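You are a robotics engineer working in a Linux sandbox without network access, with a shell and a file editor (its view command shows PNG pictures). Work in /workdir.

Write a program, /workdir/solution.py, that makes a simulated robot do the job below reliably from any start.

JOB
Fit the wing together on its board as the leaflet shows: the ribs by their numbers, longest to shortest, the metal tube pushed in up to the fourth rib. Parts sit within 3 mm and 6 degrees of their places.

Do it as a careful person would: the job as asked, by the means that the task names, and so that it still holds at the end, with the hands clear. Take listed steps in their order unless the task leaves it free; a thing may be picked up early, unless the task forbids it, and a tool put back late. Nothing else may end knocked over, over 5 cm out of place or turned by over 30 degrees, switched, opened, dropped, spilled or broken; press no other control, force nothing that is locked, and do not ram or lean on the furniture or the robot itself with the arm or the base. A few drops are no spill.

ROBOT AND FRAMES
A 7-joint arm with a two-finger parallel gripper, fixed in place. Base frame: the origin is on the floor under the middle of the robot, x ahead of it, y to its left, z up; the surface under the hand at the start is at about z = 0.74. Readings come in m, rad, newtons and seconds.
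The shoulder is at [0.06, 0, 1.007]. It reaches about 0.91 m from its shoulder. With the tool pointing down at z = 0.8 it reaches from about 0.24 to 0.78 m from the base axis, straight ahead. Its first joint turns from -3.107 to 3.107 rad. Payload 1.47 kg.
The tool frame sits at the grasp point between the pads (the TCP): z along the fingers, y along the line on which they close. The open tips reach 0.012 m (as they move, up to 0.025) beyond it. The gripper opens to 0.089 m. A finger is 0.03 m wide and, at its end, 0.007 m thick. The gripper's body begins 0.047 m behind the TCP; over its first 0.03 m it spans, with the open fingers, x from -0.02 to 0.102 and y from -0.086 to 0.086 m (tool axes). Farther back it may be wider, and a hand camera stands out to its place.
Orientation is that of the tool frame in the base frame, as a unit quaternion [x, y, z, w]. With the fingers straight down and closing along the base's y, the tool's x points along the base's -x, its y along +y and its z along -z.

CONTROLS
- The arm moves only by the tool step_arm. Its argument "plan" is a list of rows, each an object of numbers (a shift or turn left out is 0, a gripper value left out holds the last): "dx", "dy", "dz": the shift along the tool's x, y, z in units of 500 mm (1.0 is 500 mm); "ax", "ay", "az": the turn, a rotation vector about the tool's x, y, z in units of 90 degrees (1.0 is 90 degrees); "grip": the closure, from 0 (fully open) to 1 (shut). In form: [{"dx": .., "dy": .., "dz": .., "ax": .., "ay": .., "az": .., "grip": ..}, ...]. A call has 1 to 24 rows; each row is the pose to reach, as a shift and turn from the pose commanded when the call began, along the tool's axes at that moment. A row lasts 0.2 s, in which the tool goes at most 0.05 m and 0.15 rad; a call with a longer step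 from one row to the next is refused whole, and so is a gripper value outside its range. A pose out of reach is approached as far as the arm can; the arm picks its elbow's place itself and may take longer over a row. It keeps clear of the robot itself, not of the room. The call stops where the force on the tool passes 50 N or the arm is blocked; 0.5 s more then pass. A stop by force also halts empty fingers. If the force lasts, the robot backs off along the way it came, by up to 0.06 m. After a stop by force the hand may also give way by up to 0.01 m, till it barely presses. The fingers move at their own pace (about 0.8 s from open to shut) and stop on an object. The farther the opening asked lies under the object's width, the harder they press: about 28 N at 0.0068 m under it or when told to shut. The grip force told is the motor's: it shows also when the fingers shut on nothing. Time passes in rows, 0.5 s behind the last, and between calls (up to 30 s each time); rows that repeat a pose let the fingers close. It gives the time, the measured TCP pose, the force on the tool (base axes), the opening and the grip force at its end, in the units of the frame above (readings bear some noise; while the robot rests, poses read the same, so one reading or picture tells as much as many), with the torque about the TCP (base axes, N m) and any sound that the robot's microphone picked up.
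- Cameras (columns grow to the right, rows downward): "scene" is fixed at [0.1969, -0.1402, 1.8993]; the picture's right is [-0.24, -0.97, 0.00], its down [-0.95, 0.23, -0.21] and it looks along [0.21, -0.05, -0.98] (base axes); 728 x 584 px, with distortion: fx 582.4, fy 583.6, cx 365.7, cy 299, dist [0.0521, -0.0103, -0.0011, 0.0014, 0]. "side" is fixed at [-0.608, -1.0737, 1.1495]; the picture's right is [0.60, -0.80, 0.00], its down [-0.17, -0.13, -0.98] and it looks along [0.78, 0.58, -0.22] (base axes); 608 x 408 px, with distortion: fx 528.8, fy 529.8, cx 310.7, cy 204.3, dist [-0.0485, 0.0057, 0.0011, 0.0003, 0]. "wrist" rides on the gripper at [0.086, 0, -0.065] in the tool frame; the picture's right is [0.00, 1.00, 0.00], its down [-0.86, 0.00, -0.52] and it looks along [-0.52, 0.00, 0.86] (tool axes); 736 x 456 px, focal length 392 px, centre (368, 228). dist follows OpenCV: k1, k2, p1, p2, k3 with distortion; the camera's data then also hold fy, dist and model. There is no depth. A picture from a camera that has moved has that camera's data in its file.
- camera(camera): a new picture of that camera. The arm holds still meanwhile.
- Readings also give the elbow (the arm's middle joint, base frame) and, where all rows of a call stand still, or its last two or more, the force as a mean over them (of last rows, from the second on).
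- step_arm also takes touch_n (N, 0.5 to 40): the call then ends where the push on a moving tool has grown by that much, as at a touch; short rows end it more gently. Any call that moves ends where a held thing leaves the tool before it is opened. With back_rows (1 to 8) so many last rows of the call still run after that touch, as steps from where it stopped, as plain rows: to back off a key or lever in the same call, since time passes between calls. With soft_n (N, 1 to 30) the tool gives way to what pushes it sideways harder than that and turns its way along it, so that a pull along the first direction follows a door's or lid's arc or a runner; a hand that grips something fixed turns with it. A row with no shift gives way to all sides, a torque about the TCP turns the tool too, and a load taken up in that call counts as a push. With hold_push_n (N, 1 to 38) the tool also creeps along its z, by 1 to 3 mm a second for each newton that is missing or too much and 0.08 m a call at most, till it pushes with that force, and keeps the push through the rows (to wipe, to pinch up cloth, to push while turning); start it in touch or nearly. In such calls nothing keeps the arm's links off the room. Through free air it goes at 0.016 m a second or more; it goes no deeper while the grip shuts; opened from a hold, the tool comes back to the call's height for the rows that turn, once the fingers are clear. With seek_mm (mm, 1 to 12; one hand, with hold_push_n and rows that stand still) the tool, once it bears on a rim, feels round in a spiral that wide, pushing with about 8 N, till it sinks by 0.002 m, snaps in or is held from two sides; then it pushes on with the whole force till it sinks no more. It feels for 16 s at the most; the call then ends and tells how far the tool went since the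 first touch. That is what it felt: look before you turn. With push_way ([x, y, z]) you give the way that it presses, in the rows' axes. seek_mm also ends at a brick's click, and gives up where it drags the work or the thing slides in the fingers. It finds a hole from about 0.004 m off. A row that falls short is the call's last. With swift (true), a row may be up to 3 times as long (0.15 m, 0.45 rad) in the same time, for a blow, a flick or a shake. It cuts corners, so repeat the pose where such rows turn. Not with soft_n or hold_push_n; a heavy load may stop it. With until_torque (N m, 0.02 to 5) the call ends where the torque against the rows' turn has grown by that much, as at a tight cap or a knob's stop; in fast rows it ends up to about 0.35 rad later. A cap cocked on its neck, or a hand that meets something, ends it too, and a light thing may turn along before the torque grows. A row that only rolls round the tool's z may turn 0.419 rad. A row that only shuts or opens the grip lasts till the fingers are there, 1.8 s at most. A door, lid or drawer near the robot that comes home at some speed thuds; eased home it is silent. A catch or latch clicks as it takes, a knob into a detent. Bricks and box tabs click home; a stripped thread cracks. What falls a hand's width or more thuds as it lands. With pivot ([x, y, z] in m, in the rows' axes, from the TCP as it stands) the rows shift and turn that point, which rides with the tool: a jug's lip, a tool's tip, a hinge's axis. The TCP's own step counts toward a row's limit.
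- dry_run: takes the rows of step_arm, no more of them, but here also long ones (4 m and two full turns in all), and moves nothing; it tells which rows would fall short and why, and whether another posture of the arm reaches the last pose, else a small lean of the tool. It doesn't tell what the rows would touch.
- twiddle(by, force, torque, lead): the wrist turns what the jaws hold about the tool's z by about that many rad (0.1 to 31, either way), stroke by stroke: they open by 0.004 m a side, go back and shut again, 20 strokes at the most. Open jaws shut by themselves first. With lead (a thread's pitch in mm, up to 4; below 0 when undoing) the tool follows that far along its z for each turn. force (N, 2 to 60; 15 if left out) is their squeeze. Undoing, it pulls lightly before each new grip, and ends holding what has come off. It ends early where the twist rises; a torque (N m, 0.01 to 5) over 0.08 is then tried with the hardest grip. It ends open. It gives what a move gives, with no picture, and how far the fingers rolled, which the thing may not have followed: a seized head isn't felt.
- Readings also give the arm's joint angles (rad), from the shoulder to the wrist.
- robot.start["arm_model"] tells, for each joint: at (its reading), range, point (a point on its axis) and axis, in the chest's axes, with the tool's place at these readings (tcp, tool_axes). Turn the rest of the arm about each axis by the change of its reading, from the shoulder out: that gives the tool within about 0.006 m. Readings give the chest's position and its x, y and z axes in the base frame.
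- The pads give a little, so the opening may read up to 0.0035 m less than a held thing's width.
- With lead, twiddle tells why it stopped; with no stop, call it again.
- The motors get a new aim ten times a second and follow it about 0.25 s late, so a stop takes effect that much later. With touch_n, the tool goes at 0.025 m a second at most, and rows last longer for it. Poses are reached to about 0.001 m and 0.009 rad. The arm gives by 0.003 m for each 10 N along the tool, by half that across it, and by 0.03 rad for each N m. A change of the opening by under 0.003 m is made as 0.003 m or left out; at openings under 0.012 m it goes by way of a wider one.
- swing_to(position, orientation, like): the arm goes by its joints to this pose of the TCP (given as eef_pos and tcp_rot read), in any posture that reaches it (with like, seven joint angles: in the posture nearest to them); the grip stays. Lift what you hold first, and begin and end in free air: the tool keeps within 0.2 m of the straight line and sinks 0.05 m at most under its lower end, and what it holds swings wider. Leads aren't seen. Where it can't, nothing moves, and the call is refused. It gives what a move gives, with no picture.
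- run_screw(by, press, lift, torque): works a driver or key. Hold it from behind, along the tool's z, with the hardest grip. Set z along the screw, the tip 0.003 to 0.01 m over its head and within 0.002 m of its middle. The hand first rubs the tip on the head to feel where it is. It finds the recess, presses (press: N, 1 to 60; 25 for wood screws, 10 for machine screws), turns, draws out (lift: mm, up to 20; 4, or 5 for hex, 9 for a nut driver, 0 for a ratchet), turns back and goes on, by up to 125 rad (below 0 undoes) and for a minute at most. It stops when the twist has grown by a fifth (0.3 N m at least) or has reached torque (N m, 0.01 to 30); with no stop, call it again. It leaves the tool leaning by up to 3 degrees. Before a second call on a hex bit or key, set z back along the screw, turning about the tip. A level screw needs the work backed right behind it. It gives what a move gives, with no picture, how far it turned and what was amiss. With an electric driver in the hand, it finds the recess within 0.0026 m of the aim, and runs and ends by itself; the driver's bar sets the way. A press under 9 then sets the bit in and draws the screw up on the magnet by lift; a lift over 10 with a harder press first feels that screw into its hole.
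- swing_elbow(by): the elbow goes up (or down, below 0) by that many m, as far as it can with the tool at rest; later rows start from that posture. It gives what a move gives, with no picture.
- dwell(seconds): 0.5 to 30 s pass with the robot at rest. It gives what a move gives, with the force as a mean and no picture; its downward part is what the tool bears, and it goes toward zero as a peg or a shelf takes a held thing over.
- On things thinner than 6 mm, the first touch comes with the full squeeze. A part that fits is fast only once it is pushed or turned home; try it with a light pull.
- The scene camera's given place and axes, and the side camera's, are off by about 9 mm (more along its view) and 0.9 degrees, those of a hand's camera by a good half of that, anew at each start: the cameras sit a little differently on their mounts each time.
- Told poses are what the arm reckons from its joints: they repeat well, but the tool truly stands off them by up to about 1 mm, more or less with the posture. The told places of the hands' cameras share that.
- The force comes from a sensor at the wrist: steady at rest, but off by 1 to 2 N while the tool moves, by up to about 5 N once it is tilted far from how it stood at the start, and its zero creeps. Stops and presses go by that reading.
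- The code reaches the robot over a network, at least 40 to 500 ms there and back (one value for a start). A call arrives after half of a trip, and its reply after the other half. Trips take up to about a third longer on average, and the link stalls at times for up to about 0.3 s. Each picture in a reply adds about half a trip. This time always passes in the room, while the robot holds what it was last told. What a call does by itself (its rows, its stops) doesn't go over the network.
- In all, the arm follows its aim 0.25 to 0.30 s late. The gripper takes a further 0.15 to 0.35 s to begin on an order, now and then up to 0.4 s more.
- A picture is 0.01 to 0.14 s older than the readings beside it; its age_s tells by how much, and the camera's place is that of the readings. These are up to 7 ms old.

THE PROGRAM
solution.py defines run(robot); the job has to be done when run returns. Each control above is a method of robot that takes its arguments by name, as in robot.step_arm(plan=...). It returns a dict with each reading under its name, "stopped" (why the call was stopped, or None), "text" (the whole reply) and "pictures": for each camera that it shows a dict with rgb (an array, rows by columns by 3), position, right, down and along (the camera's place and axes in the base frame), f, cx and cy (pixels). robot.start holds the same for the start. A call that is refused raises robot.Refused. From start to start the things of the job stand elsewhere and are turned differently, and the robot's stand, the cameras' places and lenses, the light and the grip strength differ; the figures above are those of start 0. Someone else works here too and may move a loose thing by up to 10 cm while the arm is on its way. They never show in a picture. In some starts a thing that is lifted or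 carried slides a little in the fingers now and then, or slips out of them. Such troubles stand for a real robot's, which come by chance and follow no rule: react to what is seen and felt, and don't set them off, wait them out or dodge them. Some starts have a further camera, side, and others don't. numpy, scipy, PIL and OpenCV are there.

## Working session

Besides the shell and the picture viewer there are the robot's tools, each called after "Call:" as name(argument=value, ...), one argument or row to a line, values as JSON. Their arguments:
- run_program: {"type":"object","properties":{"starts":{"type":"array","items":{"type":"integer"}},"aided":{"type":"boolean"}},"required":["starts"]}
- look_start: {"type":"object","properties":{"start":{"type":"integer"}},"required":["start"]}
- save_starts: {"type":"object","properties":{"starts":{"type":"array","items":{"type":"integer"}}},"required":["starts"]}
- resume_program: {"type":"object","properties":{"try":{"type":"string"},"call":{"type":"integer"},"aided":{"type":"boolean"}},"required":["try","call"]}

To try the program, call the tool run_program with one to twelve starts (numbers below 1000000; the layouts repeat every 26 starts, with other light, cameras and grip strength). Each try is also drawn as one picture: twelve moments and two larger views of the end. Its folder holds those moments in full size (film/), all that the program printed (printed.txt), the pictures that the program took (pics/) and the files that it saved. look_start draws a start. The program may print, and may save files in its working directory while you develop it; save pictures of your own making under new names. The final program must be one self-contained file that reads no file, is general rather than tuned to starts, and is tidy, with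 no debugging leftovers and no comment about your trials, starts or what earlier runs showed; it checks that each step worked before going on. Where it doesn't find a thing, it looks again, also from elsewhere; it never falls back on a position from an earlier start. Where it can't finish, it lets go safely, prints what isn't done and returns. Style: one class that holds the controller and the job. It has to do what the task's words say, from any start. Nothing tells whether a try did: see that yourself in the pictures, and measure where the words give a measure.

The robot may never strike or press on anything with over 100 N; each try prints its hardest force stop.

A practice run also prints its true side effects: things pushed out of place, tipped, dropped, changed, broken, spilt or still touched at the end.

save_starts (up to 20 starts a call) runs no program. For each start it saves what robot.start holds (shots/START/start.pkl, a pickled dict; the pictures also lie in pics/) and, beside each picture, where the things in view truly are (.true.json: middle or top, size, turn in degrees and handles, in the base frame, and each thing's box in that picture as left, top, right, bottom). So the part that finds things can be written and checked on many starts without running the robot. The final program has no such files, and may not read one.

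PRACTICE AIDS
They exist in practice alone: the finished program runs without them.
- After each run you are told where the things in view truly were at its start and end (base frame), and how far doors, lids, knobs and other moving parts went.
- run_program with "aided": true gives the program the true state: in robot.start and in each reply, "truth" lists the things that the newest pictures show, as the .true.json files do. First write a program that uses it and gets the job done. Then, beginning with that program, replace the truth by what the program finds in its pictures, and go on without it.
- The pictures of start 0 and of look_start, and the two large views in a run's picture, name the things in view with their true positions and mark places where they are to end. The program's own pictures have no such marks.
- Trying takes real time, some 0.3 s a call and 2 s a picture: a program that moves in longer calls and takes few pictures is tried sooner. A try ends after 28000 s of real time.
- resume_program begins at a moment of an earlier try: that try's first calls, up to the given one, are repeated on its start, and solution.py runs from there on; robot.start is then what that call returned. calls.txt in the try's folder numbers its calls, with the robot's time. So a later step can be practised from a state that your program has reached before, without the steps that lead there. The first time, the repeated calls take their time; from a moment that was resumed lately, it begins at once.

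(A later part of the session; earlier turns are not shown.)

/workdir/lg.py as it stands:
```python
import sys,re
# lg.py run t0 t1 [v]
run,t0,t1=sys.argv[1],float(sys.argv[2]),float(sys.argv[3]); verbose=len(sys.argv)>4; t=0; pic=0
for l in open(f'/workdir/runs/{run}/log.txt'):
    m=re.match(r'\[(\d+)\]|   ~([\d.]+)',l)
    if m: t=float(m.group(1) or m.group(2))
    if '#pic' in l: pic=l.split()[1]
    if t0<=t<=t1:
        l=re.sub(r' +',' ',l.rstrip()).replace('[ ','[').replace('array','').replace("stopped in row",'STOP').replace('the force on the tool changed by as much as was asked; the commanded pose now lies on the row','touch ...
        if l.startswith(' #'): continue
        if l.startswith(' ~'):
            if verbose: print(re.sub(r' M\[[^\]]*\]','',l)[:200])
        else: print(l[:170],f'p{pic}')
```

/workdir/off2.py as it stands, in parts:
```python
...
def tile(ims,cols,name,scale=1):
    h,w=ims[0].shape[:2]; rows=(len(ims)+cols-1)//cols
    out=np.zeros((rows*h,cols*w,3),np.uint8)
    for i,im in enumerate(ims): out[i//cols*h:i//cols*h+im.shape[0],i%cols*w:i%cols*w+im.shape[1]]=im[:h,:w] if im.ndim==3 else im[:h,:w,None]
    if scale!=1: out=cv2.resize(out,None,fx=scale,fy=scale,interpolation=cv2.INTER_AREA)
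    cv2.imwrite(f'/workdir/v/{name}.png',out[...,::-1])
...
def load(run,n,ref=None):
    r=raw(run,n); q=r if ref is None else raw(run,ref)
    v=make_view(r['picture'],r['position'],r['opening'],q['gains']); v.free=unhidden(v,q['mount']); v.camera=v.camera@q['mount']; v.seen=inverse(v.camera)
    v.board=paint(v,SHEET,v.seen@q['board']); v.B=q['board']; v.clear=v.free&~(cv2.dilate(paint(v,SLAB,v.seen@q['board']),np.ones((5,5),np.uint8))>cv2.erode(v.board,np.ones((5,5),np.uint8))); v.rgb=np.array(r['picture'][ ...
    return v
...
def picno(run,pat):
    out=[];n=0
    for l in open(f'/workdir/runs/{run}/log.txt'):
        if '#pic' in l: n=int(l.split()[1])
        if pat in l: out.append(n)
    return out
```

Call:
run_program(
  starts=[14,15,16,17,18,19,20,21,22,23,24,51],
)

```text
start 14: the program ran to its end; ended at 726 s after 472 calls; force stops 0; side effects: none; picture: runs/017_start14/film.png
truly, at the start (base frame, m): main spar middle [0.517, -0.195, 0.759], turned 1.0 degrees; rear spar middle [0.517, -0.227, 0.758], turned 1.0 degrees; leading edge middle [0.518, -0.29, 0.759], turned 1.0 degrees; trailing edge middle [0.519, -0.33, 0.756], turned 1.0 degrees; carbon spar middle [0.517, -0.258, 0.756], turned 1.0 degrees; joiner tube middle [0.519, -0.371, 0.756], turned 1.0 degrees; plywood rib middle [0.572, 0.457, 0.757], turned -97.0 degrees; plywood rib middle [0.562, 0.38, 0.757], turned -97.0 degrees; plywood rib middle [0.578, 0.509, 0.756], turned -97.0 degrees; plywood rib middle [0.556, 0.328, 0.756], turned -97.0 degrees; plywood rib middle [0.568, 0.432, 0.756], turned -97.0 degrees; plywood rib middle [0.575, 0.483, 0.755], turned -97.0 degrees; plywood rib middle [0.559, 0.354, 0.755], turned -97.0 degrees; plywood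 rib middle [0.565, 0.406, 0.754], turned -97.0 degrees; wing tip block middle [0.314, 0.374, 0.748], turned 168.0 degrees; strip rest middle [0.518, -0.282, 0.748], turned -89.0 degrees
truly, at the end (base frame, m): main spar middle [0.465, 0.053, 0.767], turned -90.0 degrees; rear spar middle [0.398, 0.053, 0.766], turned -87.0 degrees; leading edge middle [0.508, 0.054, 0.767], turned -92.0 degrees; trailing edge middle [0.355, 0.055, 0.764], turned -84.0 degrees; carbon spar middle [0.485, 0.053, 0.777], turned -90.0 degrees; joiner tube middle [0.437, 0.163, 0.772], turned -90.0 degrees; plywood rib middle [0.43, 0.208, 0.773], turned -90.0 degrees; plywood rib middle [0.431, 0.164, 0.773], turned -90.0 degrees; plywood rib middle [0.433, 0.12, 0.772], turned -90.0 degrees; plywood rib middle [0.434, 0.076, 0.772], turned -90.0 degrees; plywood rib middle [0.435, 0.032, 0.772], turned -90.0 degrees; plywood rib middle [0.437, -0.012, 0.771], turned -90.0 degrees; plywood rib middle [0.438, -0.056, 0.771], turned -90.0 degrees; plywood rib middle [0.439, -0.1, 0.77], turned -90.0 degrees; wing tip block middle [0.44, -0.117, 0.768], turned -90.0 degrees; rib rack middle [0.567, 0.419, 0.745], turned -97.0 degrees
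The wing is assembled.

start 15: the program ran to its end; ended at 806 s after 470 calls; force stops 0; side effects: none; picture: runs/017_start15/film.png
truly, at the start (base frame, m): main spar middle [0.521, -0.407, 0.759], turned -23.0 degrees; rear spar middle [0.508, -0.436, 0.758], turned -23.0 degrees; leading edge middle [0.483, -0.494, 0.759], turned -23.0 degrees; trailing edge middle [0.467, -0.531, 0.756], turned -23.0 degrees; carbon spar middle [0.495, -0.464, 0.756], turned -23.0 degrees; joiner tube middle [0.452, -0.568, 0.756], turned -23.0 degrees; plywood rib middle [0.526, 0.322, 0.757], turned -88.0 degrees; plywood rib middle [0.529, 0.245, 0.757], turned -88.0 degrees; plywood rib middle [0.524, 0.374, 0.756], turned -88.0 degrees; plywood rib middle [0.531, 0.193, 0.756], turned -88.0 degrees; plywood rib middle [0.527, 0.297, 0.756], turned -88.0 degrees; plywood rib middle [0.525, 0.348, 0.755], turned -88.0 degrees; plywood rib middle [0.53, 0.219, 0.755], turned -88.0 degrees; plywood rib middle [0.528, 0.271, 0.754], turned -88.0 degrees; wing tip block middle [0.319, 0.259, 0.748], turned 164.0 degrees; strip rest middle [0.486, -0.487, 0.748], turned -113.0 degrees
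truly, at the end (base frame, m): main spar middle [0.465, -0.098, 0.767], turned -90.0 degrees; rear spar middle [0.398, -0.098, 0.766], turned -87.0 degrees; leading edge middle [0.508, -0.096, 0.767], turned -92.0 degrees; trailing edge middle [0.355, -0.096, 0.764], turned -84.0 degrees; carbon spar middle [0.485, -0.097, 0.777], turned -90.0 degrees; joiner tube middle [0.438, 0.012, 0.772], turned -90.0 degrees; plywood rib middle [0.43, 0.057, 0.773], turned -90.0 degrees; plywood rib middle [0.431, 0.013, 0.773], turned -90.0 degrees; plywood rib middle [0.433, -0.031, 0.772], turned -90.0 degrees; plywood rib middle [0.434, -0.075, 0.772], turned -90.0 degrees; plywood rib middle [0.435, -0.119, 0.772], turned -90.0 degrees; plywood rib middle [0.436, -0.163, 0.771], turned -90.0 degrees; plywood rib middle [0.438, -0.207, 0.771], turned -90.0 degrees; plywood rib middle [0.439, -0.251, 0.77], turned -90.0 degrees; wing tip block middle [0.439, -0.268, 0.768], turned -90.0 degrees; rib rack middle [0.528, 0.283, 0.745], turned -88.0 degrees
The wing is assembled.

start 16: the program ran to its end; ended at 536 s after 390 calls; force stops 0; side effects: none; picture: runs/017_start16/film.png
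truly, at the start (base frame, m): main spar middle [0.606, 0.095, 0.759], turned 46.0 degrees; rear spar middle [0.605, 0.052, 0.759], turned 50.0 degrees; leading edge middle [0.673, 0.028, 0.759], turned 46.0 degrees; trailing edge middle [0.702, 0.0, 0.756], turned 46.0 degrees; carbon spar middle [0.65, 0.05, 0.756], turned 46.0 degrees; joiner tube middle [0.731, -0.028, 0.756], turned 46.0 degrees; plywood rib middle [0.276, 0.688, 0.757], turned -81.0 degrees; plywood rib middle [0.287, 0.611, 0.757], turned -81.0 degrees; plywood rib middle [0.268, 0.74, 0.756], turned -81.0 degrees; plywood rib middle [0.295, 0.56, 0.756], turned -81.0 degrees; plywood rib middle [0.279, 0.662, 0.756], turned -81.0 degrees; plywood rib middle [0.272, 0.714, 0.755], turned -81.0 degrees; plywood rib middle [0.291, 0.585, 0.755], turned -81.0 degrees; plywood rib middle [0.283, 0.637, 0.754], turned -81.0 degrees; wing tip block middle [0.163, 0.453, 0.748], turned 56.0 degrees; strip rest middle [0.667, 0.034, 0.748], turned -44.0 degrees
truly, at the end (base frame, m): main spar middle [0.545, 0.374, 0.742], turned -54.0 degrees; rear spar middle [0.603, 0.055, 0.759], turned 51.0 degrees; leading edge middle [0.671, 0.032, 0.759], turned 46.0 degrees; trailing edge middle [0.699, 0.004, 0.756], turned 46.0 degrees; carbon spar middle [0.648, 0.054, 0.756], turned 47.0 degrees; joiner tube middle [0.73, -0.023, 0.756], turned 46.0 degrees; plywood rib middle [0.276, 0.688, 0.757], turned -81.0 degrees; plywood rib middle [0.287, 0.611, 0.757], turned -81.0 degrees; plywood rib middle [0.268, 0.74, 0.756], turned -81.0 degrees; plywood rib middle [0.295, 0.56, 0.756], turned -81.0 degrees; plywood rib middle [0.279, 0.662, 0.756], turned -81.0 degrees; plywood rib middle [0.272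, 0.714, 0.755], turned -81.0 degrees; plywood rib middle [0.291, 0.585, 0.755], turned -81.0 degrees; plywood rib middle [0.283, 0.637, 0.754], turned -81.0 degrees; wing tip block middle [0.163, 0.453, 0.748], turned 56.0 degrees; strip rest middle [0.666, 0.037, 0.748], turned -44.0 degrees
main spar: it is nowhere to be seen
main spar: it does not sit in its place
main spar: it does not sit in its place
main spar: it slipped out of the fingers
main spar: the fingers did not get round it
Stopped: dev limit.
Not done: main spar, rear spar, leading edge, trailing edge, rib 1, rib 2, rib 3, rib 4, rib 5, rib 6, rib 7, rib 8, carbon spar, tip block, tube

start 17: the program ran to its end; ended at 884 s after 469 calls; force stops 0; side effects: none; picture: runs/017_start17/film.png
truly, at the start (base frame, m): main spar middle [0.525, -0.29, 0.759], turned 1.0 degrees; rear spar middle [0.526, -0.322, 0.758], turned 1.0 degrees; leading edge middle [0.526, -0.385, 0.759], turned 1.0 degrees; trailing edge middle [0.527, -0.425, 0.756], turned 1.0 degrees; carbon spar middle [0.526, -0.353, 0.756], turned 1.0 degrees; joiner tube middle [0.528, -0.466, 0.756], turned 1.0 degrees; plywood rib middle [0.618, 0.397, 0.757], turned -118.0 degrees; plywood rib middle [0.581, 0.328, 0.757], turned -118.0 degrees; plywood rib middle [0.643, 0.442, 0.756], turned -118.0 degrees; plywood rib middle [0.556, 0.282, 0.756], turned -118.0 degrees; plywood rib middle [0.606, 0.374, 0.756], turned -118.0 degrees; plywood rib middle [0.63, 0.42, 0.755], turned -118.0 degrees; plywood rib middle [0.568, 0.305, 0.755], turned -118.0 degrees; plywood rib middle [0.593, 0.351, 0.754], turned -118.0 degrees; wing tip block middle [0.409, 0.37, 0.748], turned -73.0 degrees; building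 board middle [0.425, 0.0, 0.753], turned -90.0 degrees
truly, at the end (base frame, m): main spar middle [0.465, 0.003, 0.767], turned -90.0 degrees; rear spar middle [0.398, 0.003, 0.766], turned -87.0 degrees; leading edge middle [0.508, 0.005, 0.767], turned -92.0 degrees; trailing edge middle [0.355, 0.004, 0.764], turned -84.0 degrees; carbon spar middle [0.485, 0.004, 0.777], turned -90.0 degrees; joiner tube middle [0.438, 0.113, 0.772], turned -90.0 degrees; plywood rib middle [0.43, 0.158, 0.773], turned -90.0 degrees; plywood rib middle [0.431, 0.114, 0.773], turned -90.0 degrees; plywood rib middle [0.432, 0.07, 0.772], turned -90.0 degrees; plywood rib middle [0.434, 0.026, 0.772], turned -90.0 degrees; plywood rib middle [0.435, -0.018, 0.772], turned -90.0 degrees; plywood rib middle [0.437, -0.062, 0.771], turned -90.0 degrees; plywood rib middle [0.438, -0.106, 0.771], turned -90.0 degrees; plywood rib middle [0.439, -0.15, 0.77], turned -90.0 degrees; wing tip block middle [0.44, -0.167, 0.768], turned -89.0 degrees; building board middle [0.425, 0.0, 0.753], turned -90.0 degrees
The wing is assembled.

start 18: the program ran to its end; ended at 964 s after 645 calls; force stops 0; side effects: none; picture: runs/017_start18/film.png
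truly, at the start (base frame, m): main spar middle [0.537, -0.241, 0.759], turned 5.0 degrees; rear spar middle [0.54, -0.273, 0.758], turned 5.0 degrees; leading edge middle [0.544, -0.336, 0.759], turned 5.0 degrees; trailing edge middle [0.548, -0.376, 0.756], turned 5.0 degrees; carbon spar middle [0.541, -0.304, 0.756], turned 5.0 degrees; joiner tube middle [0.551, -0.416, 0.756], turned 5.0 degrees; plywood rib middle [0.58, 0.437, 0.757], turned -83.0 degrees; plywood rib middle [0.589, 0.36, 0.757], turned -83.0 degrees; plywood rib middle [0.574, 0.489, 0.756], turned -83.0 degrees; plywood rib middle [0.596, 0.308, 0.756], turned -83.0 degrees; plywood rib middle [0.583, 0.412, 0.756], turned -83.0 degrees; plywood rib middle [0.577, 0.463, 0.755], turned -83.0 degrees; plywood rib middle [0.593, 0.334, 0.755], turned -83.0 degrees; plywood rib middle [0.586, 0.386, 0.754], turned -83.0 degrees; wing tip block middle [0.4, 0.583, 0.748], turned -134.0 degrees; rib rack middle [0.585, 0.399, 0.745], turned -83.0 degrees
truly, at the end (base frame, m): main spar middle [0.465, 0.05, 0.767], turned -90.0 degrees; rear spar middle [0.398, 0.051, 0.766], turned -87.0 degrees; leading edge middle [0.508, 0.052, 0.767], turned -92.0 degrees; trailing edge middle [0.354, 0.053, 0.764], turned -84.0 degrees; carbon spar middle [0.485, 0.051, 0.777], turned -90.0 degrees; joiner tube middle [0.437, 0.16, 0.772], turned -90.0 degrees; plywood rib middle [0.43, 0.206, 0.773], turned -90.0 degrees; plywood rib middle [0.431, 0.161, 0.773], turned -90.0 degrees; plywood rib middle [0.433, 0.117, 0.772], turned -90.0 degrees; plywood rib middle [0.434, 0.073, 0.772], turned -90.0 degrees; plywood rib middle [0.436, 0.029, 0.772], turned -90.0 degrees; plywood rib middle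 [0.437, -0.015, 0.771], turned -90.0 degrees; plywood rib middle [0.438, -0.059, 0.771], turned -90.0 degrees; plywood rib middle [0.439, -0.103, 0.77], turned -90.0 degrees; wing tip block middle [0.439, -0.12, 0.768], turned -90.0 degrees; rib rack middle [0.585, 0.397, 0.745], turned -83.0 degrees
tube: it did not go home
tube: it is nowhere to be seen
tube: it is nowhere to be seen
tube: it is nowhere to be seen
tube: it is nowhere to be seen
Stopped: dev limit.
Not done: tube

start 19: the program ran to its end; ended at 713 s after 451 calls; force stops 0; side effects: none; picture: runs/017_start19/film.png
truly, at the start (base frame, m): main spar middle [0.443, -0.315, 0.759], turned 3.0 degrees; rear spar middle [0.413, -0.606, 0.746], turned 152.0 degrees; leading edge middle [0.447, -0.41, 0.759], turned 3.0 degrees; trailing edge middle [0.449, -0.45, 0.756], turned 3.0 degrees; carbon spar middle [0.445, -0.378, 0.756], turned 3.0 degrees; joiner tube middle [0.45, -0.49, 0.756], turned 3.0 degrees; plywood rib middle [0.422, 0.378, 0.757], turned -80.0 degrees; plywood rib middle [0.435, 0.301, 0.757], turned -80.0 degrees; plywood rib middle [0.412, 0.429, 0.756], turned -80.0 degrees; plywood rib middle [0.444, 0.25, 0.756], turned -80.0 degrees; plywood rib middle [0.426, 0.352, 0.756], turned -80.0 degrees; plywood rib middle [0.417, 0.404, 0.755], turned -80.0 degrees; plywood rib middle [0.44, 0.276, 0.755], turned -80.0 degrees; plywood rib middle [0.431, 0.327, 0.754], turned -80.0 degrees; wing tip block middle [0.278, 0.26, 0.748], turned -154.0 degrees; building board middle [0.425, -0.05, 0.753], turned -90.0 degrees
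truly, at the end (base frame, m): main spar middle [0.465, -0.047, 0.767], turned -90.0 degrees; rear spar middle [0.397, -0.047, 0.766], turned -87.0 degrees; leading edge middle [0.508, -0.045, 0.767], turned -92.0 degrees; trailing edge middle [0.355, -0.046, 0.764], turned -84.0 degrees; carbon spar middle [0.485, -0.045, 0.777], turned -90.0 degrees; joiner tube middle [0.438, 0.063, 0.772], turned -90.0 degrees; plywood rib middle [0.43, 0.108, 0.773], turned -90.0 degrees; plywood rib middle [0.431, 0.064, 0.773], turned -90.0 degrees; plywood rib middle [0.433, 0.02, 0.772], turned -90.0 degrees; plywood rib middle [0.434, -0.024, 0.772], turned -90.0 degrees; plywood rib middle [0.435, -0.068, 0.772], turned -90.0 degrees; plywood rib middle [0.436, -0.112, 0.771], turned -90.0 degrees; plywood rib middle [0.437, -0.156, 0.771], turned -90.0 degrees; plywood rib middle [0.439, -0.2, 0.77], turned -90.0 degrees; wing tip block middle [0.439, -0.218, 0.768], turned -89.0 degrees; rib rack middle [0.428, 0.339, 0.745], turned -80.0 degrees
The wing is assembled.

start 20: the program ran to its end; ended at 722 s after 452 calls; force stops 0; side effects: none; picture: runs/017_start20/film.png
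truly, at the start (base frame, m): main spar middle [0.496, 0.46, 0.747], turned 137.0 degrees; rear spar middle [0.827, 0.07, 0.746], turned 40.0 degrees; leading edge middle [0.624, 0.136, 0.759], turned 42.0 degrees; trailing edge middle [0.651, 0.106, 0.756], turned 42.0 degrees; carbon spar middle [0.603, 0.16, 0.756], turned 42.0 degrees; joiner tube middle [0.678, 0.076, 0.756], turned 42.0 degrees; plywood rib middle [0.109, 0.693, 0.757], turned -34.0 degrees; plywood rib middle [0.174, 0.65, 0.757], turned -34.0 degrees; plywood rib middle [0.066, 0.721, 0.756], turned -34.0 degrees; plywood rib middle [0.217, 0.621, 0.756], turned -34.0 degrees; plywood rib middle [0.131, 0.678, 0.756], turned -34.0 degrees; plywood rib middle [0.088, 0.707, 0.755], turned -34.0 degrees; plywood rib middle [0.196, 0.635, 0.755], turned -34.0 degrees; plywood rib middle [0.153, 0.664, 0.754], turned -34.0 degrees; wing tip block middle [0.068, 0.53, 0.748], turned -160.0 degrees; rib rack middle [0.142, 0.671, 0.745], turned -34.0 degrees
truly, at the end (base frame, m): main spar middle [0.397, 0.402, 0.767], turned -45.0 degrees; rear spar middle [0.349, 0.354, 0.766], turned -42.0 degrees; leading edge middle [0.426, 0.433, 0.767], turned -47.0 degrees; trailing edge middle [0.318, 0.325, 0.764], turned -39.0 degrees; carbon spar middle [0.41, 0.417, 0.777], turned -45.0 degrees; joiner tube middle [0.3, 0.461, 0.772], turned -45.0 degrees; plywood rib middle [0.263, 0.487, 0.773], turned -45.0 degrees; plywood rib middle [0.295, 0.457, 0.773], turned -45.0 degrees; plywood rib middle [0.327, 0.426, 0.772], turned -45.0 degrees; plywood rib middle [0.359, 0.396, 0.772], turned -45.0 degrees; plywood rib middle [0.39, 0.366, 0.772], turned -45.0 degrees; plywood rib middle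 [0.423, 0.336, 0.771], turned -45.0 degrees; plywood rib middle [0.454, 0.305, 0.771], turned -45.0 degrees; plywood rib middle [0.487, 0.275, 0.77], turned -45.0 degrees; wing tip block middle [0.499, 0.263, 0.768], turned -44.0 degrees; rib rack middle [0.141, 0.671, 0.745], turned -34.0 degrees
The wing is assembled.

start 21: the program ran to its end; ended at 775 s after 452 calls; force stops 0; side effects: none; picture: runs/017_start21/film.png
truly, at the start (base frame, m): main spar middle [0.633, 0.126, 0.759], turned 40.0 degrees; rear spar middle [0.654, 0.102, 0.758], turned 40.0 degrees; leading edge middle [0.832, -0.061, 0.747], turned -115.0 degrees; trailing edge middle [0.719, 0.022, 0.756], turned 40.0 degrees; carbon spar middle [0.673, 0.077, 0.756], turned 40.0 degrees; joiner tube middle [0.745, -0.009, 0.756], turned 40.0 degrees; plywood rib middle [0.185, 0.653, 0.757], turned -49.0 degrees; plywood rib middle [0.235, 0.594, 0.757], turned -49.0 degrees; plywood rib middle [0.151, 0.692, 0.756], turned -49.0 degrees; plywood rib middle [0.269, 0.554, 0.756], turned -49.0 degrees; plywood rib middle [0.201, 0.633, 0.756], turned -49.0 degrees; plywood rib middle [0.168, 0.673, 0.755], turned -49.0 degrees; plywood rib middle [0.252, 0.574, 0.755], turned -49.0 degrees; plywood rib middle [0.218, 0.613, 0.754], turned -49.0 degrees; wing tip block middle [0.155, 0.438, 0.748], turned 158.0 degrees; rib rack middle [0.21, 0.623, 0.745], turned -49.0 degrees
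truly, at the end (base frame, m): main spar middle [0.468, 0.331, 0.767], turned -45.0 degrees; rear spar middle [0.42, 0.284, 0.766], turned -42.0 degrees; leading edge middle [0.497, 0.363, 0.767], turned -47.0 degrees; trailing edge middle [0.389, 0.254, 0.764], turned -39.0 degrees; carbon spar middle [0.482, 0.346, 0.777], turned -45.0 degrees; joiner tube middle [0.371, 0.39, 0.772], turned -45.0 degrees; plywood rib middle [0.333, 0.416, 0.773], turned -45.0 degrees; plywood rib middle [0.366, 0.386, 0.773], turned -45.0 degrees; plywood rib middle [0.398, 0.356, 0.772], turned -45.0 degrees; plywood rib middle [0.43, 0.325, 0.772], turned -45.0 degrees; plywood rib middle [0.462, 0.296, 0.772], turned -45.0 degrees; plywood rib middle [0.494, 0.265, 0.771], turned -45.0 degrees; plywood rib middle [0.526, 0.235, 0.771], turned -45.0 degrees; plywood rib middle [0.558, 0.205, 0.77], turned -45.0 degrees; wing tip block middle [0.57, 0.193, 0.768], turned -45.0 degrees; rib rack middle [0.21, 0.623, 0.745], turned -49.0 degrees
The wing is assembled.

start 22: the program ran to its end; ended at 462 s after 316 calls; force stops 0; side effects: none; picture: runs/017_start22/film.png
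truly, at the start (base frame, m): main spar middle [0.676, 0.201, 0.747], turned 47.0 degrees; rear spar middle [0.679, 0.087, 0.758], turned 46.0 degrees; leading edge middle [0.723, 0.043, 0.759], turned 46.0 degrees; trailing edge middle [0.752, 0.015, 0.756], turned 46.0 degrees; carbon spar middle [0.7, 0.065, 0.756], turned 46.0 degrees; joiner tube middle [0.781, -0.014, 0.756], turned 46.0 degrees; plywood rib middle [0.179, 0.606, 0.757], turned -45.0 degrees; plywood rib middle [0.234, 0.551, 0.757], turned -45.0 degrees; plywood rib middle [0.142, 0.643, 0.756], turned -45.0 degrees; plywood rib middle [0.271, 0.515, 0.756], turned -45.0 degrees; plywood rib middle [0.197, 0.588, 0.756], turned -45.0 degrees; plywood rib middle [0.16, 0.625, 0.755], turned -45.0 degrees; plywood rib middle [0.252, 0.533, 0.755], turned -45.0 degrees; plywood rib middle [0.215, 0.57, 0.754], turned -45.0 degrees; wing tip block middle [0.117, 0.44, 0.748], turned -110.0 degrees; building board middle [0.407, 0.265, 0.753], turned -45.0 degrees
truly, at the end (base frame, m): main spar middle [0.432, 0.296, 0.767], turned -45.0 degrees; rear spar middle [0.384, 0.249, 0.766], turned -42.0 degrees; leading edge middle [0.461, 0.328, 0.767], turned -47.0 degrees; trailing edge middle [0.588, 0.08, 0.77], turned 12.0 degrees; carbon spar middle [0.703, 0.059, 0.756], turned 43.0 degrees; joiner tube middle [0.781, -0.021, 0.756], turned 44.0 degrees; plywood rib middle [0.179, 0.606, 0.757], turned -45.0 degrees; plywood rib middle [0.234, 0.551, 0.757], turned -45.0 degrees; plywood rib middle [0.142, 0.643, 0.756], turned -45.0 degrees; plywood rib middle [0.271, 0.515, 0.756], turned -45.0 degrees; plywood rib middle [0.197, 0.588, 0.756], turned -45.0 degrees; plywood rib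 middle [0.16, 0.625, 0.755], turned -45.0 degrees; plywood rib middle [0.252, 0.533, 0.755], turned -45.0 degrees; plywood rib middle [0.215, 0.57, 0.754], turned -45.0 degrees; wing tip block middle [0.117, 0.44, 0.748], turned -110.0 degrees; strip rest middle [0.72, 0.042, 0.748], turned -46.0 degrees
main spar: it slipped out of the fingers
trailing edge: it slipped out of the fingers
trailing edge: the fingers did not get round it
trailing edge: the fingers did not get round it
trailing edge: the fingers did not get round it
Stopped: dev limit.
Not done: trailing edge, rib 1, rib 2, rib 3, rib 4, rib 5, rib 6, rib 7, rib 8, carbon spar, tip block, tube

start 23: the program ran to its end; ended at 1002 s after 607 calls; force stops 0; side effects: none; picture: runs/017_start23/film.png
truly, at the start (base frame, m): main spar middle [0.649, 0.175, 0.759], turned 41.0 degrees; rear spar middle [0.67, 0.15, 0.758], turned 41.0 degrees; leading edge middle [0.711, 0.102, 0.759], turned 41.0 degrees; trailing edge middle [0.737, 0.072, 0.756], turned 41.0 degrees; carbon spar middle [0.69, 0.126, 0.756], turned 41.0 degrees; joiner tube middle [0.764, 0.041, 0.756], turned 41.0 degrees; plywood rib middle [0.124, 0.647, 0.757], turned -53.0 degrees; plywood rib middle [0.171, 0.584, 0.757], turned -53.0 degrees; plywood rib middle [0.092, 0.688, 0.756], turned -53.0 degrees; plywood rib middle [0.202, 0.543, 0.756], turned -53.0 degrees; plywood rib middle [0.139, 0.626, 0.756], turned -53.0 degrees; plywood rib middle [0.108, 0.667, 0.755], turned -53.0 degrees; plywood rib middle [0.186, 0.563, 0.755], turned -53.0 degrees; plywood rib middle [0.155, 0.605, 0.754], turned -53.0 degrees; wing tip block middle [0.013, 0.59, 0.748], turned 51.0 degrees; rib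 rack middle [0.147, 0.615, 0.745], turned -53.0 degrees
truly, at the end (base frame, m): main spar middle [0.433, 0.366, 0.767], turned -45.0 degrees; rear spar middle [0.386, 0.318, 0.766], turned -42.0 degrees; leading edge middle [0.462, 0.398, 0.767], turned -47.0 degrees; trailing edge middle [0.354, 0.289, 0.764], turned -39.0 degrees; carbon spar middle [0.448, 0.379, 0.777], turned -45.0 degrees; joiner tube middle [0.337, 0.424, 0.772], turned -45.0 degrees; plywood rib middle [0.299, 0.45, 0.773], turned -45.0 degrees; plywood rib middle [0.331, 0.42, 0.773], turned -45.0 degrees; plywood rib middle [0.363, 0.39, 0.772], turned -45.0 degrees; plywood rib middle [0.395, 0.36, 0.772], turned -45.0 degrees; plywood rib middle [0.427, 0.33, 0.772], turned -45.0 degrees; plywood rib middle [0.459, 0.299, 0.771], turned -45.0 degrees; plywood rib middle [0.491, 0.269, 0.771], turned -45.0 degrees; plywood rib middle [0.523, 0.239, 0.77], turned -45.0 degrees; wing tip block middle [0.536, 0.226, 0.768], turned -45.0 degrees; rib rack middle [0.147, 0.616, 0.745], turned -53.0 degrees
rib 4: it slipped out of the fingers
tube: it did not go home
tube: it is nowhere to be seen
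tube: it is nowhere to be seen
tube: it is nowhere to be seen
Stopped: dev limit.
Not done: tube

start 24: the program ran to its end; ended at 1060 s after 658 calls; force stops 0; side effects: none; picture: runs/017_start24/film.png
truly, at the start (base frame, m): main spar middle [0.388, -0.294, 0.758], turned 16.0 degrees; rear spar middle [0.427, -0.335, 0.758], turned 9.0 degrees; leading edge middle [0.436, -0.397, 0.759], turned 9.0 degrees; trailing edge middle [0.442, -0.437, 0.756], turned 9.0 degrees; carbon spar middle [0.431, -0.366, 0.756], turned 9.0 degrees; joiner tube middle [0.449, -0.477, 0.756], turned 9.0 degrees; plywood rib middle [0.435, 0.424, 0.757], turned -76.0 degrees; plywood rib middle [0.454, 0.349, 0.757], turned -76.0 degrees; plywood rib middle [0.422, 0.475, 0.756], turned -76.0 degrees; plywood rib middle [0.467, 0.298, 0.756], turned -76.0 degrees; plywood rib middle [0.441, 0.399, 0.756], turned -76.0 degrees; plywood rib middle [0.428, 0.45, 0.755], turned -76.0 degrees; plywood rib middle [0.46, 0.324, 0.755], turned -76.0 degrees; plywood rib middle [0.447, 0.374, 0.754], turned -76.0 degrees; wing tip block middle [0.285, 0.369, 0.748], turned -140.0 degrees; building board middle [0.425, 0.0, 0.753], turned -90.0 degrees
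truly, at the end (base frame, m): main spar middle [0.464, -0.018, 0.767], turned -90.0 degrees; rear spar middle [0.396, -0.017, 0.766], turned -87.0 degrees; leading edge middle [0.506, -0.016, 0.767], turned -92.0 degrees; trailing edge middle [0.353, -0.015, 0.764], turned -85.0 degrees; carbon spar middle [0.484, -0.023, 0.777], turned -90.0 degrees; joiner tube middle [0.438, 0.109, 0.772], turned 90.0 degrees; plywood rib middle [0.43, 0.137, 0.773], turned -90.0 degrees; plywood rib middle [0.43, 0.094, 0.773], turned -90.0 degrees; plywood rib middle [0.432, 0.05, 0.772], turned -90.0 degrees; plywood rib middle [0.433, 0.006, 0.772], turned -90.0 degrees; plywood rib middle [0.434, -0.039, 0.772], turned -90.0 degrees; plywood rib middle [0.435, -0.083, 0.771], turned -90.0 degrees; plywood rib middle [0.436, -0.127, 0.771], turned -90.0 degrees; plywood rib middle [0.437, -0.171, 0.77], turned -91.0 degrees; wing tip block middle [0.437, -0.188, 0.768], turned -91.0 degrees; rib rack middle [0.444, 0.387, 0.745], turned -76.0 degrees
tip block: the fingers did not get round it
tube: it does not go through the holes
tube: it did not go home
tube: it is nowhere to be seen
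tube: it is nowhere to be seen
Stopped: dev limit.
Not done: tube

start 51: the program ran to its end; ended at 790 s after 483 calls; force stops 0; side effects: none; picture: runs/017_start51/film.png
truly, at the start (base frame, m): main spar middle [0.664, 0.123, 0.759], turned 64.0 degrees; rear spar middle [0.693, 0.109, 0.758], turned 64.0 degrees; leading edge middle [0.749, 0.08, 0.759], turned 64.0 degrees; trailing edge middle [0.785, 0.063, 0.756], turned 64.0 degrees; carbon spar middle [0.72, 0.094, 0.756], turned 64.0 degrees; joiner tube middle [0.821, 0.045, 0.756], turned 64.0 degrees; plywood rib middle [0.222, 0.642, 0.757], turned -58.0 degrees; plywood rib middle [0.264, 0.577, 0.757], turned -58.0 degrees; plywood rib middle [0.195, 0.686, 0.756], turned -58.0 degrees; plywood rib middle [0.292, 0.533, 0.756], turned -58.0 degrees; plywood rib middle [0.236, 0.62, 0.756], turned -58.0 degrees; plywood rib middle [0.208, 0.664, 0.755], turned -58.0 degrees; plywood rib middle [0.278, 0.555, 0.755], turned -58.0 degrees; plywood rib middle [0.25, 0.599, 0.754], turned -58.0 degrees; wing tip block middle [0.129, 0.474, 0.748], turned -34.0 degrees; rib rack middle [0.243, 0.609, 0.745], turned -58.0 degrees
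truly, at the end (base frame, m): main spar middle [0.468, 0.331, 0.767], turned -45.0 degrees; rear spar middle [0.42, 0.283, 0.766], turned -42.0 degrees; leading edge middle [0.498, 0.362, 0.767], turned -47.0 degrees; trailing edge middle [0.389, 0.254, 0.764], turned -39.0 degrees; carbon spar middle [0.481, 0.346, 0.777], turned -45.0 degrees; joiner tube middle [0.372, 0.39, 0.772], turned -45.0 degrees; plywood rib middle [0.334, 0.416, 0.773], turned -45.0 degrees; plywood rib middle [0.366, 0.386, 0.773], turned -45.0 degrees; plywood rib middle [0.398, 0.356, 0.772], turned -45.0 degrees; plywood rib middle [0.43, 0.325, 0.772], turned -45.0 degrees; plywood rib middle [0.462, 0.295, 0.772], turned -45.0 degrees; plywood rib middle [0.494, 0.265, 0.771], turned -45.0 degrees; plywood rib middle [0.526, 0.235, 0.771], turned -45.0 degrees; plywood rib middle [0.558, 0.205, 0.77], turned -45.0 degrees; wing tip block middle [0.57, 0.193, 0.768], turned -45.0 degrees; rib rack middle [0.243, 0.61, 0.745], turned -57.0 degrees
carbon spar: it is no longer where it was seen
The wing is assembled.
```

```bash
cd /workdir; grep -H -E "pushed|poked" runs/012*/log.txt runs/017*/log.txt | cut -c1-110; t=$(grep "===== tube" runs/017_start18/log.txt | head -1 | tr -d '[]' | cut -d' ' -f1); python lg.py 017_start18 $((t+25)) $((t+75)) v | cut -c1-190
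```

```text
runs/012_start1/log.txt:[691] poked 0 0 [-34.1  -0.6  -0.4]
runs/012_start1/log.txt:[707] pushed -1.4
runs/012_start13/log.txt:[643] poked 0 0 [-34.   -0.1   0. ]
runs/012_start13/log.txt:[658] pushed -1.8
runs/012_start4/log.txt:[671] poked 0 0 [-33.8   0.1   0.7]
runs/012_start4/log.txt:[688] pushed -1.9
runs/012_start6/log.txt:[671] poked 0 0 [-34.1  -0.2   0.1]
runs/012_start6/log.txt:[689] pushed -2.1
runs/017_start14/log.txt:[706] poked 0 0 [-33.3  -0.2  -0.3]
runs/017_start14/log.txt:[722] pushed -1.3
runs/017_start15/log.txt:[784] poked 0 0 [-34.2  -0.1  -0.4]
runs/017_start15/log.txt:[801] pushed -2.2
runs/017_start17/log.txt:[860] poked 0 0 [-34.1  -0.1  -0.4]
runs/017_start17/log.txt:[878] pushed -1.6
runs/017_start18/log.txt:[650] poked 0 0 [-128.8   -0.5    0.5]
runs/017_start18/log.txt:[664] poked 0 1.2 [-33.3   0.    1.5]
runs/017_start18/log.txt:[681] pushed -4.1
runs/017_start19/log.txt:[692] poked 0 0 [-34.1   0.   -0.3]
runs/017_start19/log.txt:[709] pushed -1.9
runs/017_start20/log.txt:[700] poked 0 0 [-33.8   0.    0. ]
runs/017_start20/log.txt:[717] pushed -2.4
runs/017_start21/log.txt:[753] poked 0 0 [-34.    0.6  -0.2]
runs/017_start21/log.txt:[771] pushed -1.4
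runs/017_start23/log.txt:[746] poked 0 0 [-129.4    0.2    0.7]
runs/017_start23/log.txt:[762] poked 0 1.2 [-35.5   0.5   1. ]
runs/017_start23/log.txt:[779] pushed -2.9
runs/017_start24/log.txt:[743] poked 0 0 [-131.2    0.     0.5]
runs/017_start24/log.txt:[747] poked 0 1.2 [-129.2    0.1    1.1]
runs/017_start24/log.txt:[752] poked 0 -1.2 [-127.7   -0.3   -1.3]
runs/017_start24/log.txt:[757] poked 1.2 0 [-127.     1.4    0.3]
runs/017_start24/log.txt:[762] poked -1.2 0 [-126.4   -0.5    0.6]
runs/017_start24/log.txt:[767] poked 0 2.4 [-125.8    0.4    3.2]
runs/017_start24/log.txt:[772] poked 0 -2.4 [-125.3   -0.    -1.5]
runs/017_start24/log.txt:[777] poked 0 3.6 [-122.7    0.6    3.4]
runs/017_start24/log.txt:[782] poked 0 -3.6 [-120.8    0.3   -3.7]
runs/017_start24/log.txt:[842] poked 0 0 [-116.5    0.2   -0.1]
runs/017_start24/log.txt:[848] poked 0 1.2 [-113.7    0.6    2.1]
runs/017_start24/log.txt:[855] poked 0 -1.2 [-111.5    0.3   -0.3]
runs/017_start24/log.txt:[862] poked 1.2 0 [-110.2    0.9    0.2]
runs/017_start24/log.txt:[870] poked -1.2 0 [-108.4   -0.8    0.8]
runs/017_start24/log.txt:[877] poked 0 2.4 [-107.4    0.6    3.1]
runs/017_start24/log.txt:[893] poked 0 -2.4 [-34.    0.3  -2.4]
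runs/017_start24/log.txt:[909] pushed -5.1
runs/017_start51/log.txt:[768] poked 0 0 [-34.2   0.1   0.1]
runs/017_start51/log.txt:[786] pushed -1.8
 ~639.2 at [524.1 -418.3 804.9] h5 e[0.3 -0.1 -0.6 1.8 4.1 -1.4] F[-0.2, 0.6, -0.1] o7.6 g21.8
 ~643.8 at [438. 331.9 806.2] h-90 e[-0.3 0.3 -0.3 1.4 -2.7 -3. ] F[-0.3, 0.3, 0.1] o7.6 g21.8
 ~646.4 at [438. 331.9 791.2] h-90 e[-0.1 -0.3 0. 1.4 -2.7 -3. ] F[0.0, 0.0, -0.1] o7.6 g21.7
 ~647.2 at [438. 329.9 791.2] h-90 e[0. 0.3 -0.3 1.4 -2.7 -3. ] F[-0.1, 0.3, 0.1] o7.6 g21.3
 ~649.5 at [438. 281.9 791.2] h-90 e[-38.7 0.6 -0.7 1.4 -2.7 -3. ] F[0.0, 0.6, 0.0] o7.6 g21.5 {4} STOP 8: touch's line, as far along as the tool got
[650] poked 0 0 [-128.8 -0.5 0.5] p69
 ~650.7 at [438. 331.9 791.2] h-90 e[0.1 -0.2 -0.3 1.4 -2.7 -3. ] F[0.1, 0.3, -0.1] o7.6 g22.1
 ~651.5 at [438. 329.9 792.4] h-90 e[-0.4 -0.4 -0.3 1.4 -2.7 -3. ] F[-0.2, 0.3, 0.0] o7.6 g21.5
 ~657.0 at [438. 281.9 792.4] h-90 e[0. -0.4 -0.1 1.4 -2.7 -3. ] F[0.0, 0.4, -0.1] o7.6 g21.6 {4}
 ~662.4 at [438. 233.9 792.4] h-90 e[0.6 0.2 -0.3 1.4 -2.7 -3. ] F[0.2, 0.6, -0.1] o7.6 g22.2 {4}
 ~663.9 at [438. 225.9 792.4] h-90 e[0.7 0.1 -0.4 1.4 -2.7 -1.6] F[0.0, 0.2, -0.1] o7.6 g21.5 {4}
[664] poked 0 1.2 [-33.3 0. 1.5] p69
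 ~665.4 at [438. 225.9 792.4] h-90 e[-0.5 0.5 -0.3 1.4 -2.7 -1.6] F[0.0, 0.1, -0.1] o15.6 g0.0
 ~666.9 at [438. 225.9 837.4] h-90 e[-0.1 0.2 -0.6 4.2 -2.7 -3. ] F[-0.3, 0.1, 0.1] o15.6 g0.0
 ~668.7 at [438. 311.8 818.5] h-90 e[1.4 -0.3 -0.1 0. 0. -3. ] F[-0.1, 0.3, -0.1] o0.0 g17.9
 ~670.3 at [438. 311.8 818.5] h-90 e[0.1 -0.2 -0.2 0. 0. -3. ] F[-0.3, 0.3, -0.1] o0.0 g17.9
 ~672.5 at [438. 311.8 788.5] h-90 e[-0. 0.3 -0.2 0. 0. -3. ] F[-0.4, 0.5, -0.1] o0.0 g17.7 {4}
 ~678.0 at [438. 276.4 788.5] h-90 e[-0.5 0.1 -0.1 0. 0. -3. ] F[0.0, 0.8, -0.1] o0.0 g18.0 {4}
 ~681.0 at [438. 258.8 788.5] h-90 e[-0.9 -0.2 -0.1 -0. -2.8 -3. ] F[-0.1, 2.8, 0.3] o0.0 g16.3 {4}
[681] pushed -4.1 p69
 ~681.9 at [438. 264.8 788.5] h-90 e[-0.3 0.3 -0.2 0. 2.8 -3. ] F[-0.1, 0.1, -0.1] o0.0 g17.6
 ~683.5 at [438. 264.8 838.5] h-90 e[-0.2 0.5 0.4 0. 0. -3. ] F[0.2, 0.5, -0.5] o0.0 g17.8
[684] TROUBLE tube it did not go home p69
 ~685.0 at [438. 264.8 838.5] h-90 e[-0.1 0.6 0.3 0. 0. -3. ] F[0.0, 0.4, -0.4] o12.0 g0.1
 ~686.4 at [438. 264.8 883.5] h-90 e[-0. 0.8 -0.4 0. 0. -3. ] F[-0.4, 0.6, 0.1] o12.0 g0.1
[686] ===== tube p69
```

```bash
cd /workdir; python - <<'E'
from off2 import *
ims=[]
for run in ('017_start18','017_start23','017_start24','017_start14','017_start15','017_start21'):
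    n=picno(run,'poked')[0]
    v=load(run,n); im=v.rgb.copy(); cv2.putText(im,f'{run} {n}',(10,30),0,0.8,(255,0,0),2); ims.append(im)
tile(ims,2,'a')
E
t=$(grep "===== tip" runs/017_start24/log.txt | head -1 | tr -d '[]' | cut -d' ' -f1); python lg.py 017_start24 $t 745 | cut -c1-190;  python lg.py 017_start24 480 560 | grep -A12 "===== carbon"| cut -c1-190
```

```text
[610] board [-0.23 -1.5 0.25 0.04 0.24 6.3 ] 337 p60
[610] inspected carbon spar [-0.8 -0. 0.6 0. -2.5 -0.2] 76 1.3 p60
[610] ===== tip block p60
[618] guesses [(1.63, ([287., 372.]))] p61
[624] measured tip block 0 [284.9 369.5 740.1] ypr[-49.7 -0. -0. ] 0.97 True p62
[624] grip 0.0 [0. 0. 35.7] ypr[0. 0. 180.] [284.9 369.5 775.7] ypr[-49.7 0. 180. ] p62
[633] hover [0.1 0.1 0.4 -0. -0. 0.3] 206 0.94 p63
[638] TROUBLE tip block the fingers did not get round it p63
[641] ===== tip block p63
[650] guesses [(1.69, ([299., 286.]))] p64
[662] identified tip block 0 [296.6 285. 740.2] ypr[-48.4 -0.7 -0.1] 0.97 p66
[662] grip 0.0 [0. 0. 35.7] ypr[0. 0. 180.] [296.5 285.1 775.9] ypr[-48.4 0. 180. ] p66
[670] hover [0.5 0. 0.3 0. -0. -2.5] 206 0.96 p67
[682] board [0.09 -0.55 0. 0. 0. -0.05] 32 p68
[682] in hand [0.42 0.08 -0. -0. -0. -0.04] 119 p68
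[685] lowered [0.2 -0.1 -12. 2. -3.5 -1.7] p68
[695] pressed 0.2 p68
[703] board [-0.07 -0.97 0.12 -0.02 -0.1 0.58] 196 p69
[703] inspected tip block [0.6 0.1 0.2 0. -0. -4.4] 130 0.8 p69
[703] ===== tube p69
[711] guesses [(1.82, ([449., -477.]))] p70
[718] measured tube 0 [448. -475.7 752.1] ypr[7.9 0. 0. ] 0.63 True p71
[718] grip 0.0 [-28. 0. 23.8] ypr[0. 0. 180.] [420.2 -479.5 775.8] ypr[7.9 0. 180. ] p71
[725] hover [0. -0.3 -0. 0. -0. 27.1] 53 0.72 p72
[743] poked 0 0 [-131.2 0. 0.5] p73
```

View /workdir/v/a.png

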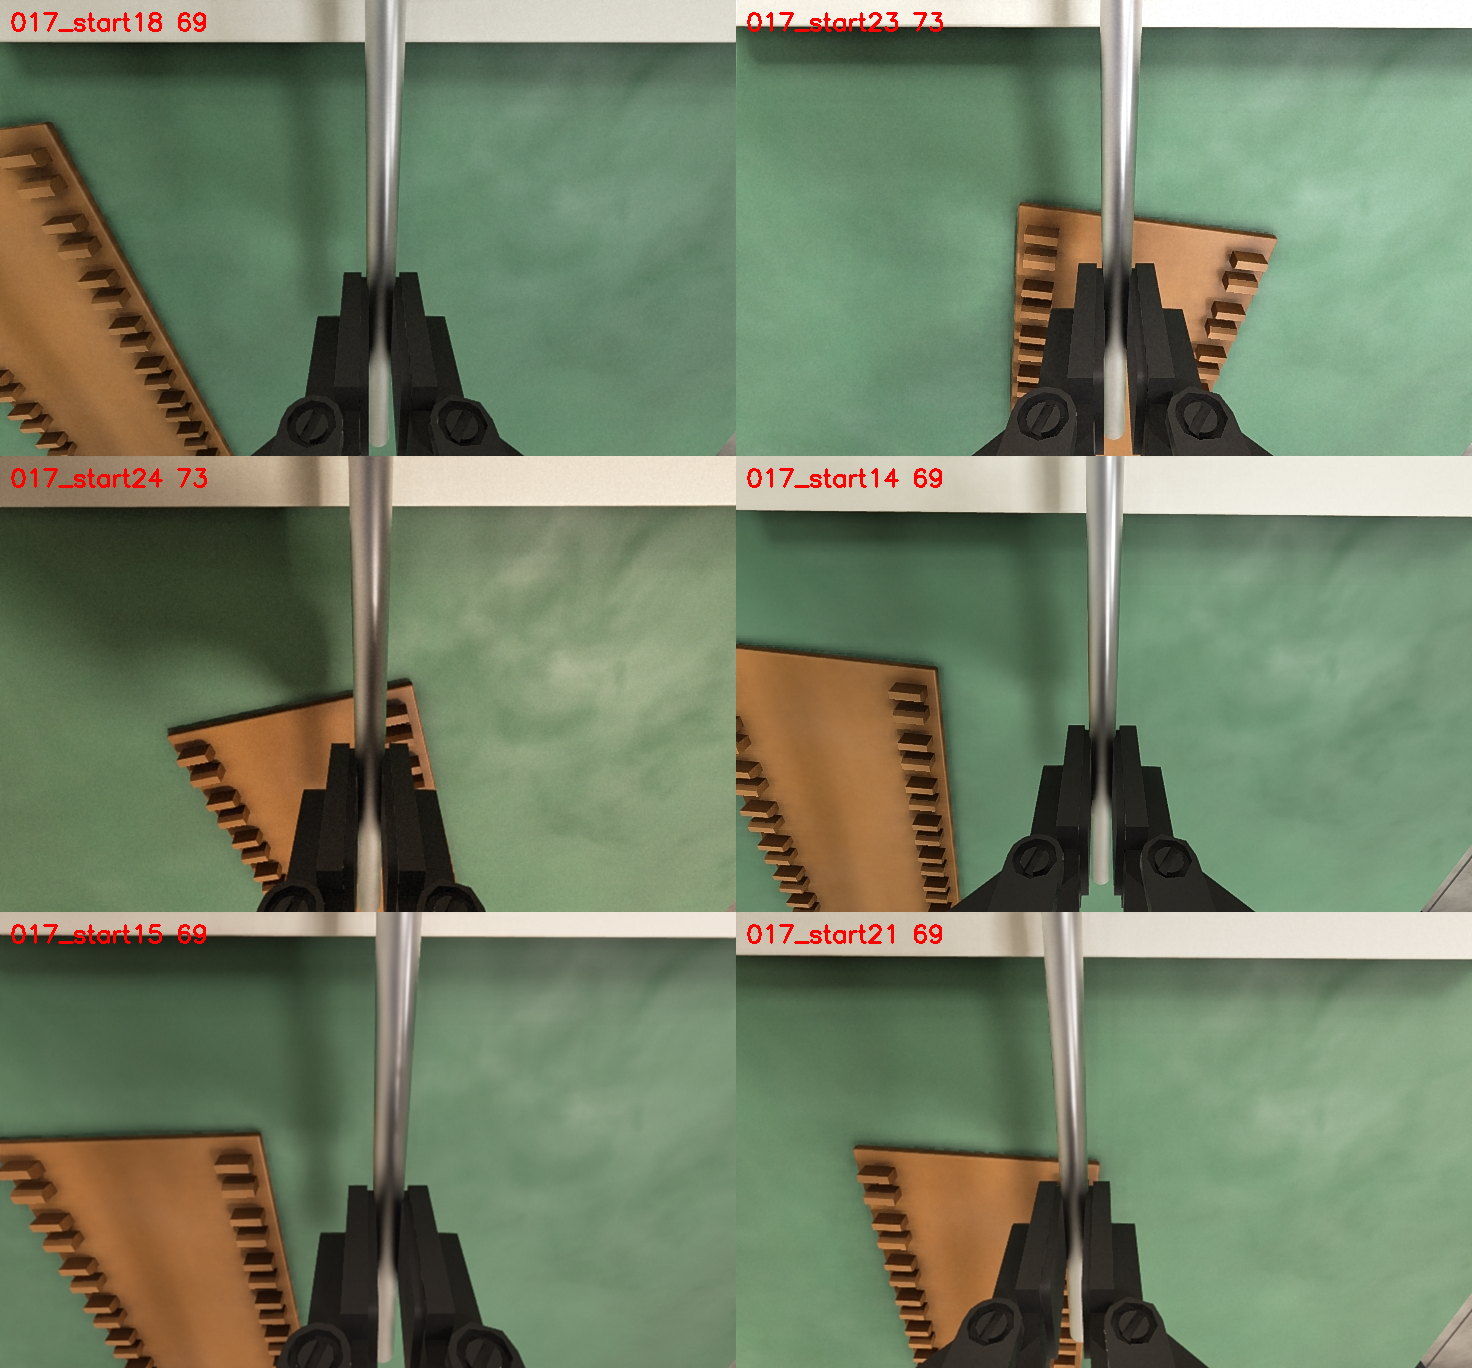

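```bash
cd /workdir; python lg.py 017_start24 0 612 | grep -E "=====|board|TROUBLE|lowered|inspected" | cut -c1-110 | tail -42; grep -h "inspected" -B1 runs/017*/log.txt | grep "] board" | awk -F'[][]' '{split($4,a," "); printf "%s %s %s %s\n", a[1],a[2],a[3],a[6]}' | python -c "
import sys,numpy as np
a=np.loadtxt(sys.stdin); print(len(a)); print(np.percentile(a,[0,2,25,50,75,98,100],axis=0).round(2))"
```

```text
[341] lowered [1.7 -0.2 -2.5 2. 6.4 0.1] p36
[344] lowered [-1.7 0.6 -2.3 2. 2.4 -1.9] p36
[349] lowered [2.5 0.1 -2.6 2. 8.4 0.1] p36
[352] lowered [-0.9 -0.1 -2.3 -0. 2.4 0.1] p36
[362] board [-0.27 -1.68 0.22 -0.01 -0.04 6.19] 292 p37
[362] inspected rib 2 [0. 0.1 -0.4 -0. 8.6 2. ] 83 1.1 p37
[362] ===== rib 3 p37
[380] board [-0.38 -1.8 0.22 -0.2 0.28 3.77] 174 p39
[385] lowered [0.1 0.3 -0.3 1.7 -1.6 4.4] p39
[394] board [-0.49 -1.47 0.15 -0.22 0.31 6.36] 364 p40
[394] inspected rib 3 [-0. -0.1 -0.2 0. 5.7 -3.1] 88 0.7 p40
[394] ===== rib 4 p40
[411] board [-0.3 -1.56 0.12 -0.27 0.44 4.79] 138 p42
[416] lowered [-0.2 -0.1 -0.4 -2.4 -0. -3.5] p42
[425] board [-0.17 -1.58 0.18 -0.14 -0.01 6.15] 355 p43
[425] inspected rib 4 [-0. -0.2 0.1 0. -8.2 -2.4] 94 0.8 p43
[425] ===== rib 5 p43
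[444] board [-0.55 -1.47 0.14 -0.16 -0.21 5.54] 143 p45
[449] lowered [0.2 0.5 -0.5 0.2 0.2 -2.3] p45
[458] board [-0.2 -1.66 0.31 -0.05 -0.24 6.32] 325 p46
[458] inspected rib 5 [-0. -0.2 -0.6 0. -9.2 -0.9] 86 1.2 p46
[458] ===== rib 6 p46
[481] board [-0.45 -1.41 -0.07 -0.24 0.02 5.88] 182 p48
[486] lowered [0.4 0.3 -0.9 -4. 0.2 0.6] p48
[495] board [-0.35 -1.47 0.09 -0.05 -0.09 4.88] 276 p49
[495] inspected rib 6 [-0. -0.1 -0.4 0. -6.8 -1.5] 86 0.9 p49
[495] ===== rib 7 p49
[516] board [-0.54 -1.22 -0. -0.07 0.01 5.4 ] 142 p51
[521] lowered [0.4 0.1 -0.6 -0. 1.8 -0.5] p51
[529] board [-0.42 -1. 0.01 0. 0.02 3.12] 249 p52
[529] inspected rib 7 [-0. -0.1 1. 0. -12.8 -1.5] 84 1.8 p52
[529] ===== rib 8 p52
[548] board [-0.55 -1.14 0.07 0.05 -0.03 2.25] 118 p54
[554] lowered [0.3 -0. -0. 0. 1.7 4.6] p54
[562] board [-0.35 -1.28 -0.01 0.07 0.03 3.27] 181 p55
[562] inspected rib 8 [-0. -0.2 0.2 0. -1. -2.4] 78 0.4 p55
[562] ===== carbon spar p55
[595] board [0.01 -2.69 0.16 -0.1 0.13 1.39] 62 p59
[600] lowered [0. -0.5 0.1 -1.3 1.1 -1.5] p59
[610] board [-0.23 -1.5 0.25 0.04 0.24 6.3 ] 337 p60
[610] inspected carbon spar [-0.8 -0. 0.6 0. -2.5 -0.2] 76 1.3 p60
[610] ===== tip block p60
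145
[[-2.35 -1.68 -0.17 -1.07]
 [-0.43 -1.51 -0.06 -0.68]
 [-0.13 -0.17  0.06 -0.15]
 [ 0.02 -0.04  0.12  0.15]
 [ 0.13  0.11  0.22  0.51]
 [ 0.36  0.39  0.38  6.2 ]
 [ 0.62  0.71  1.01  6.36]]
```

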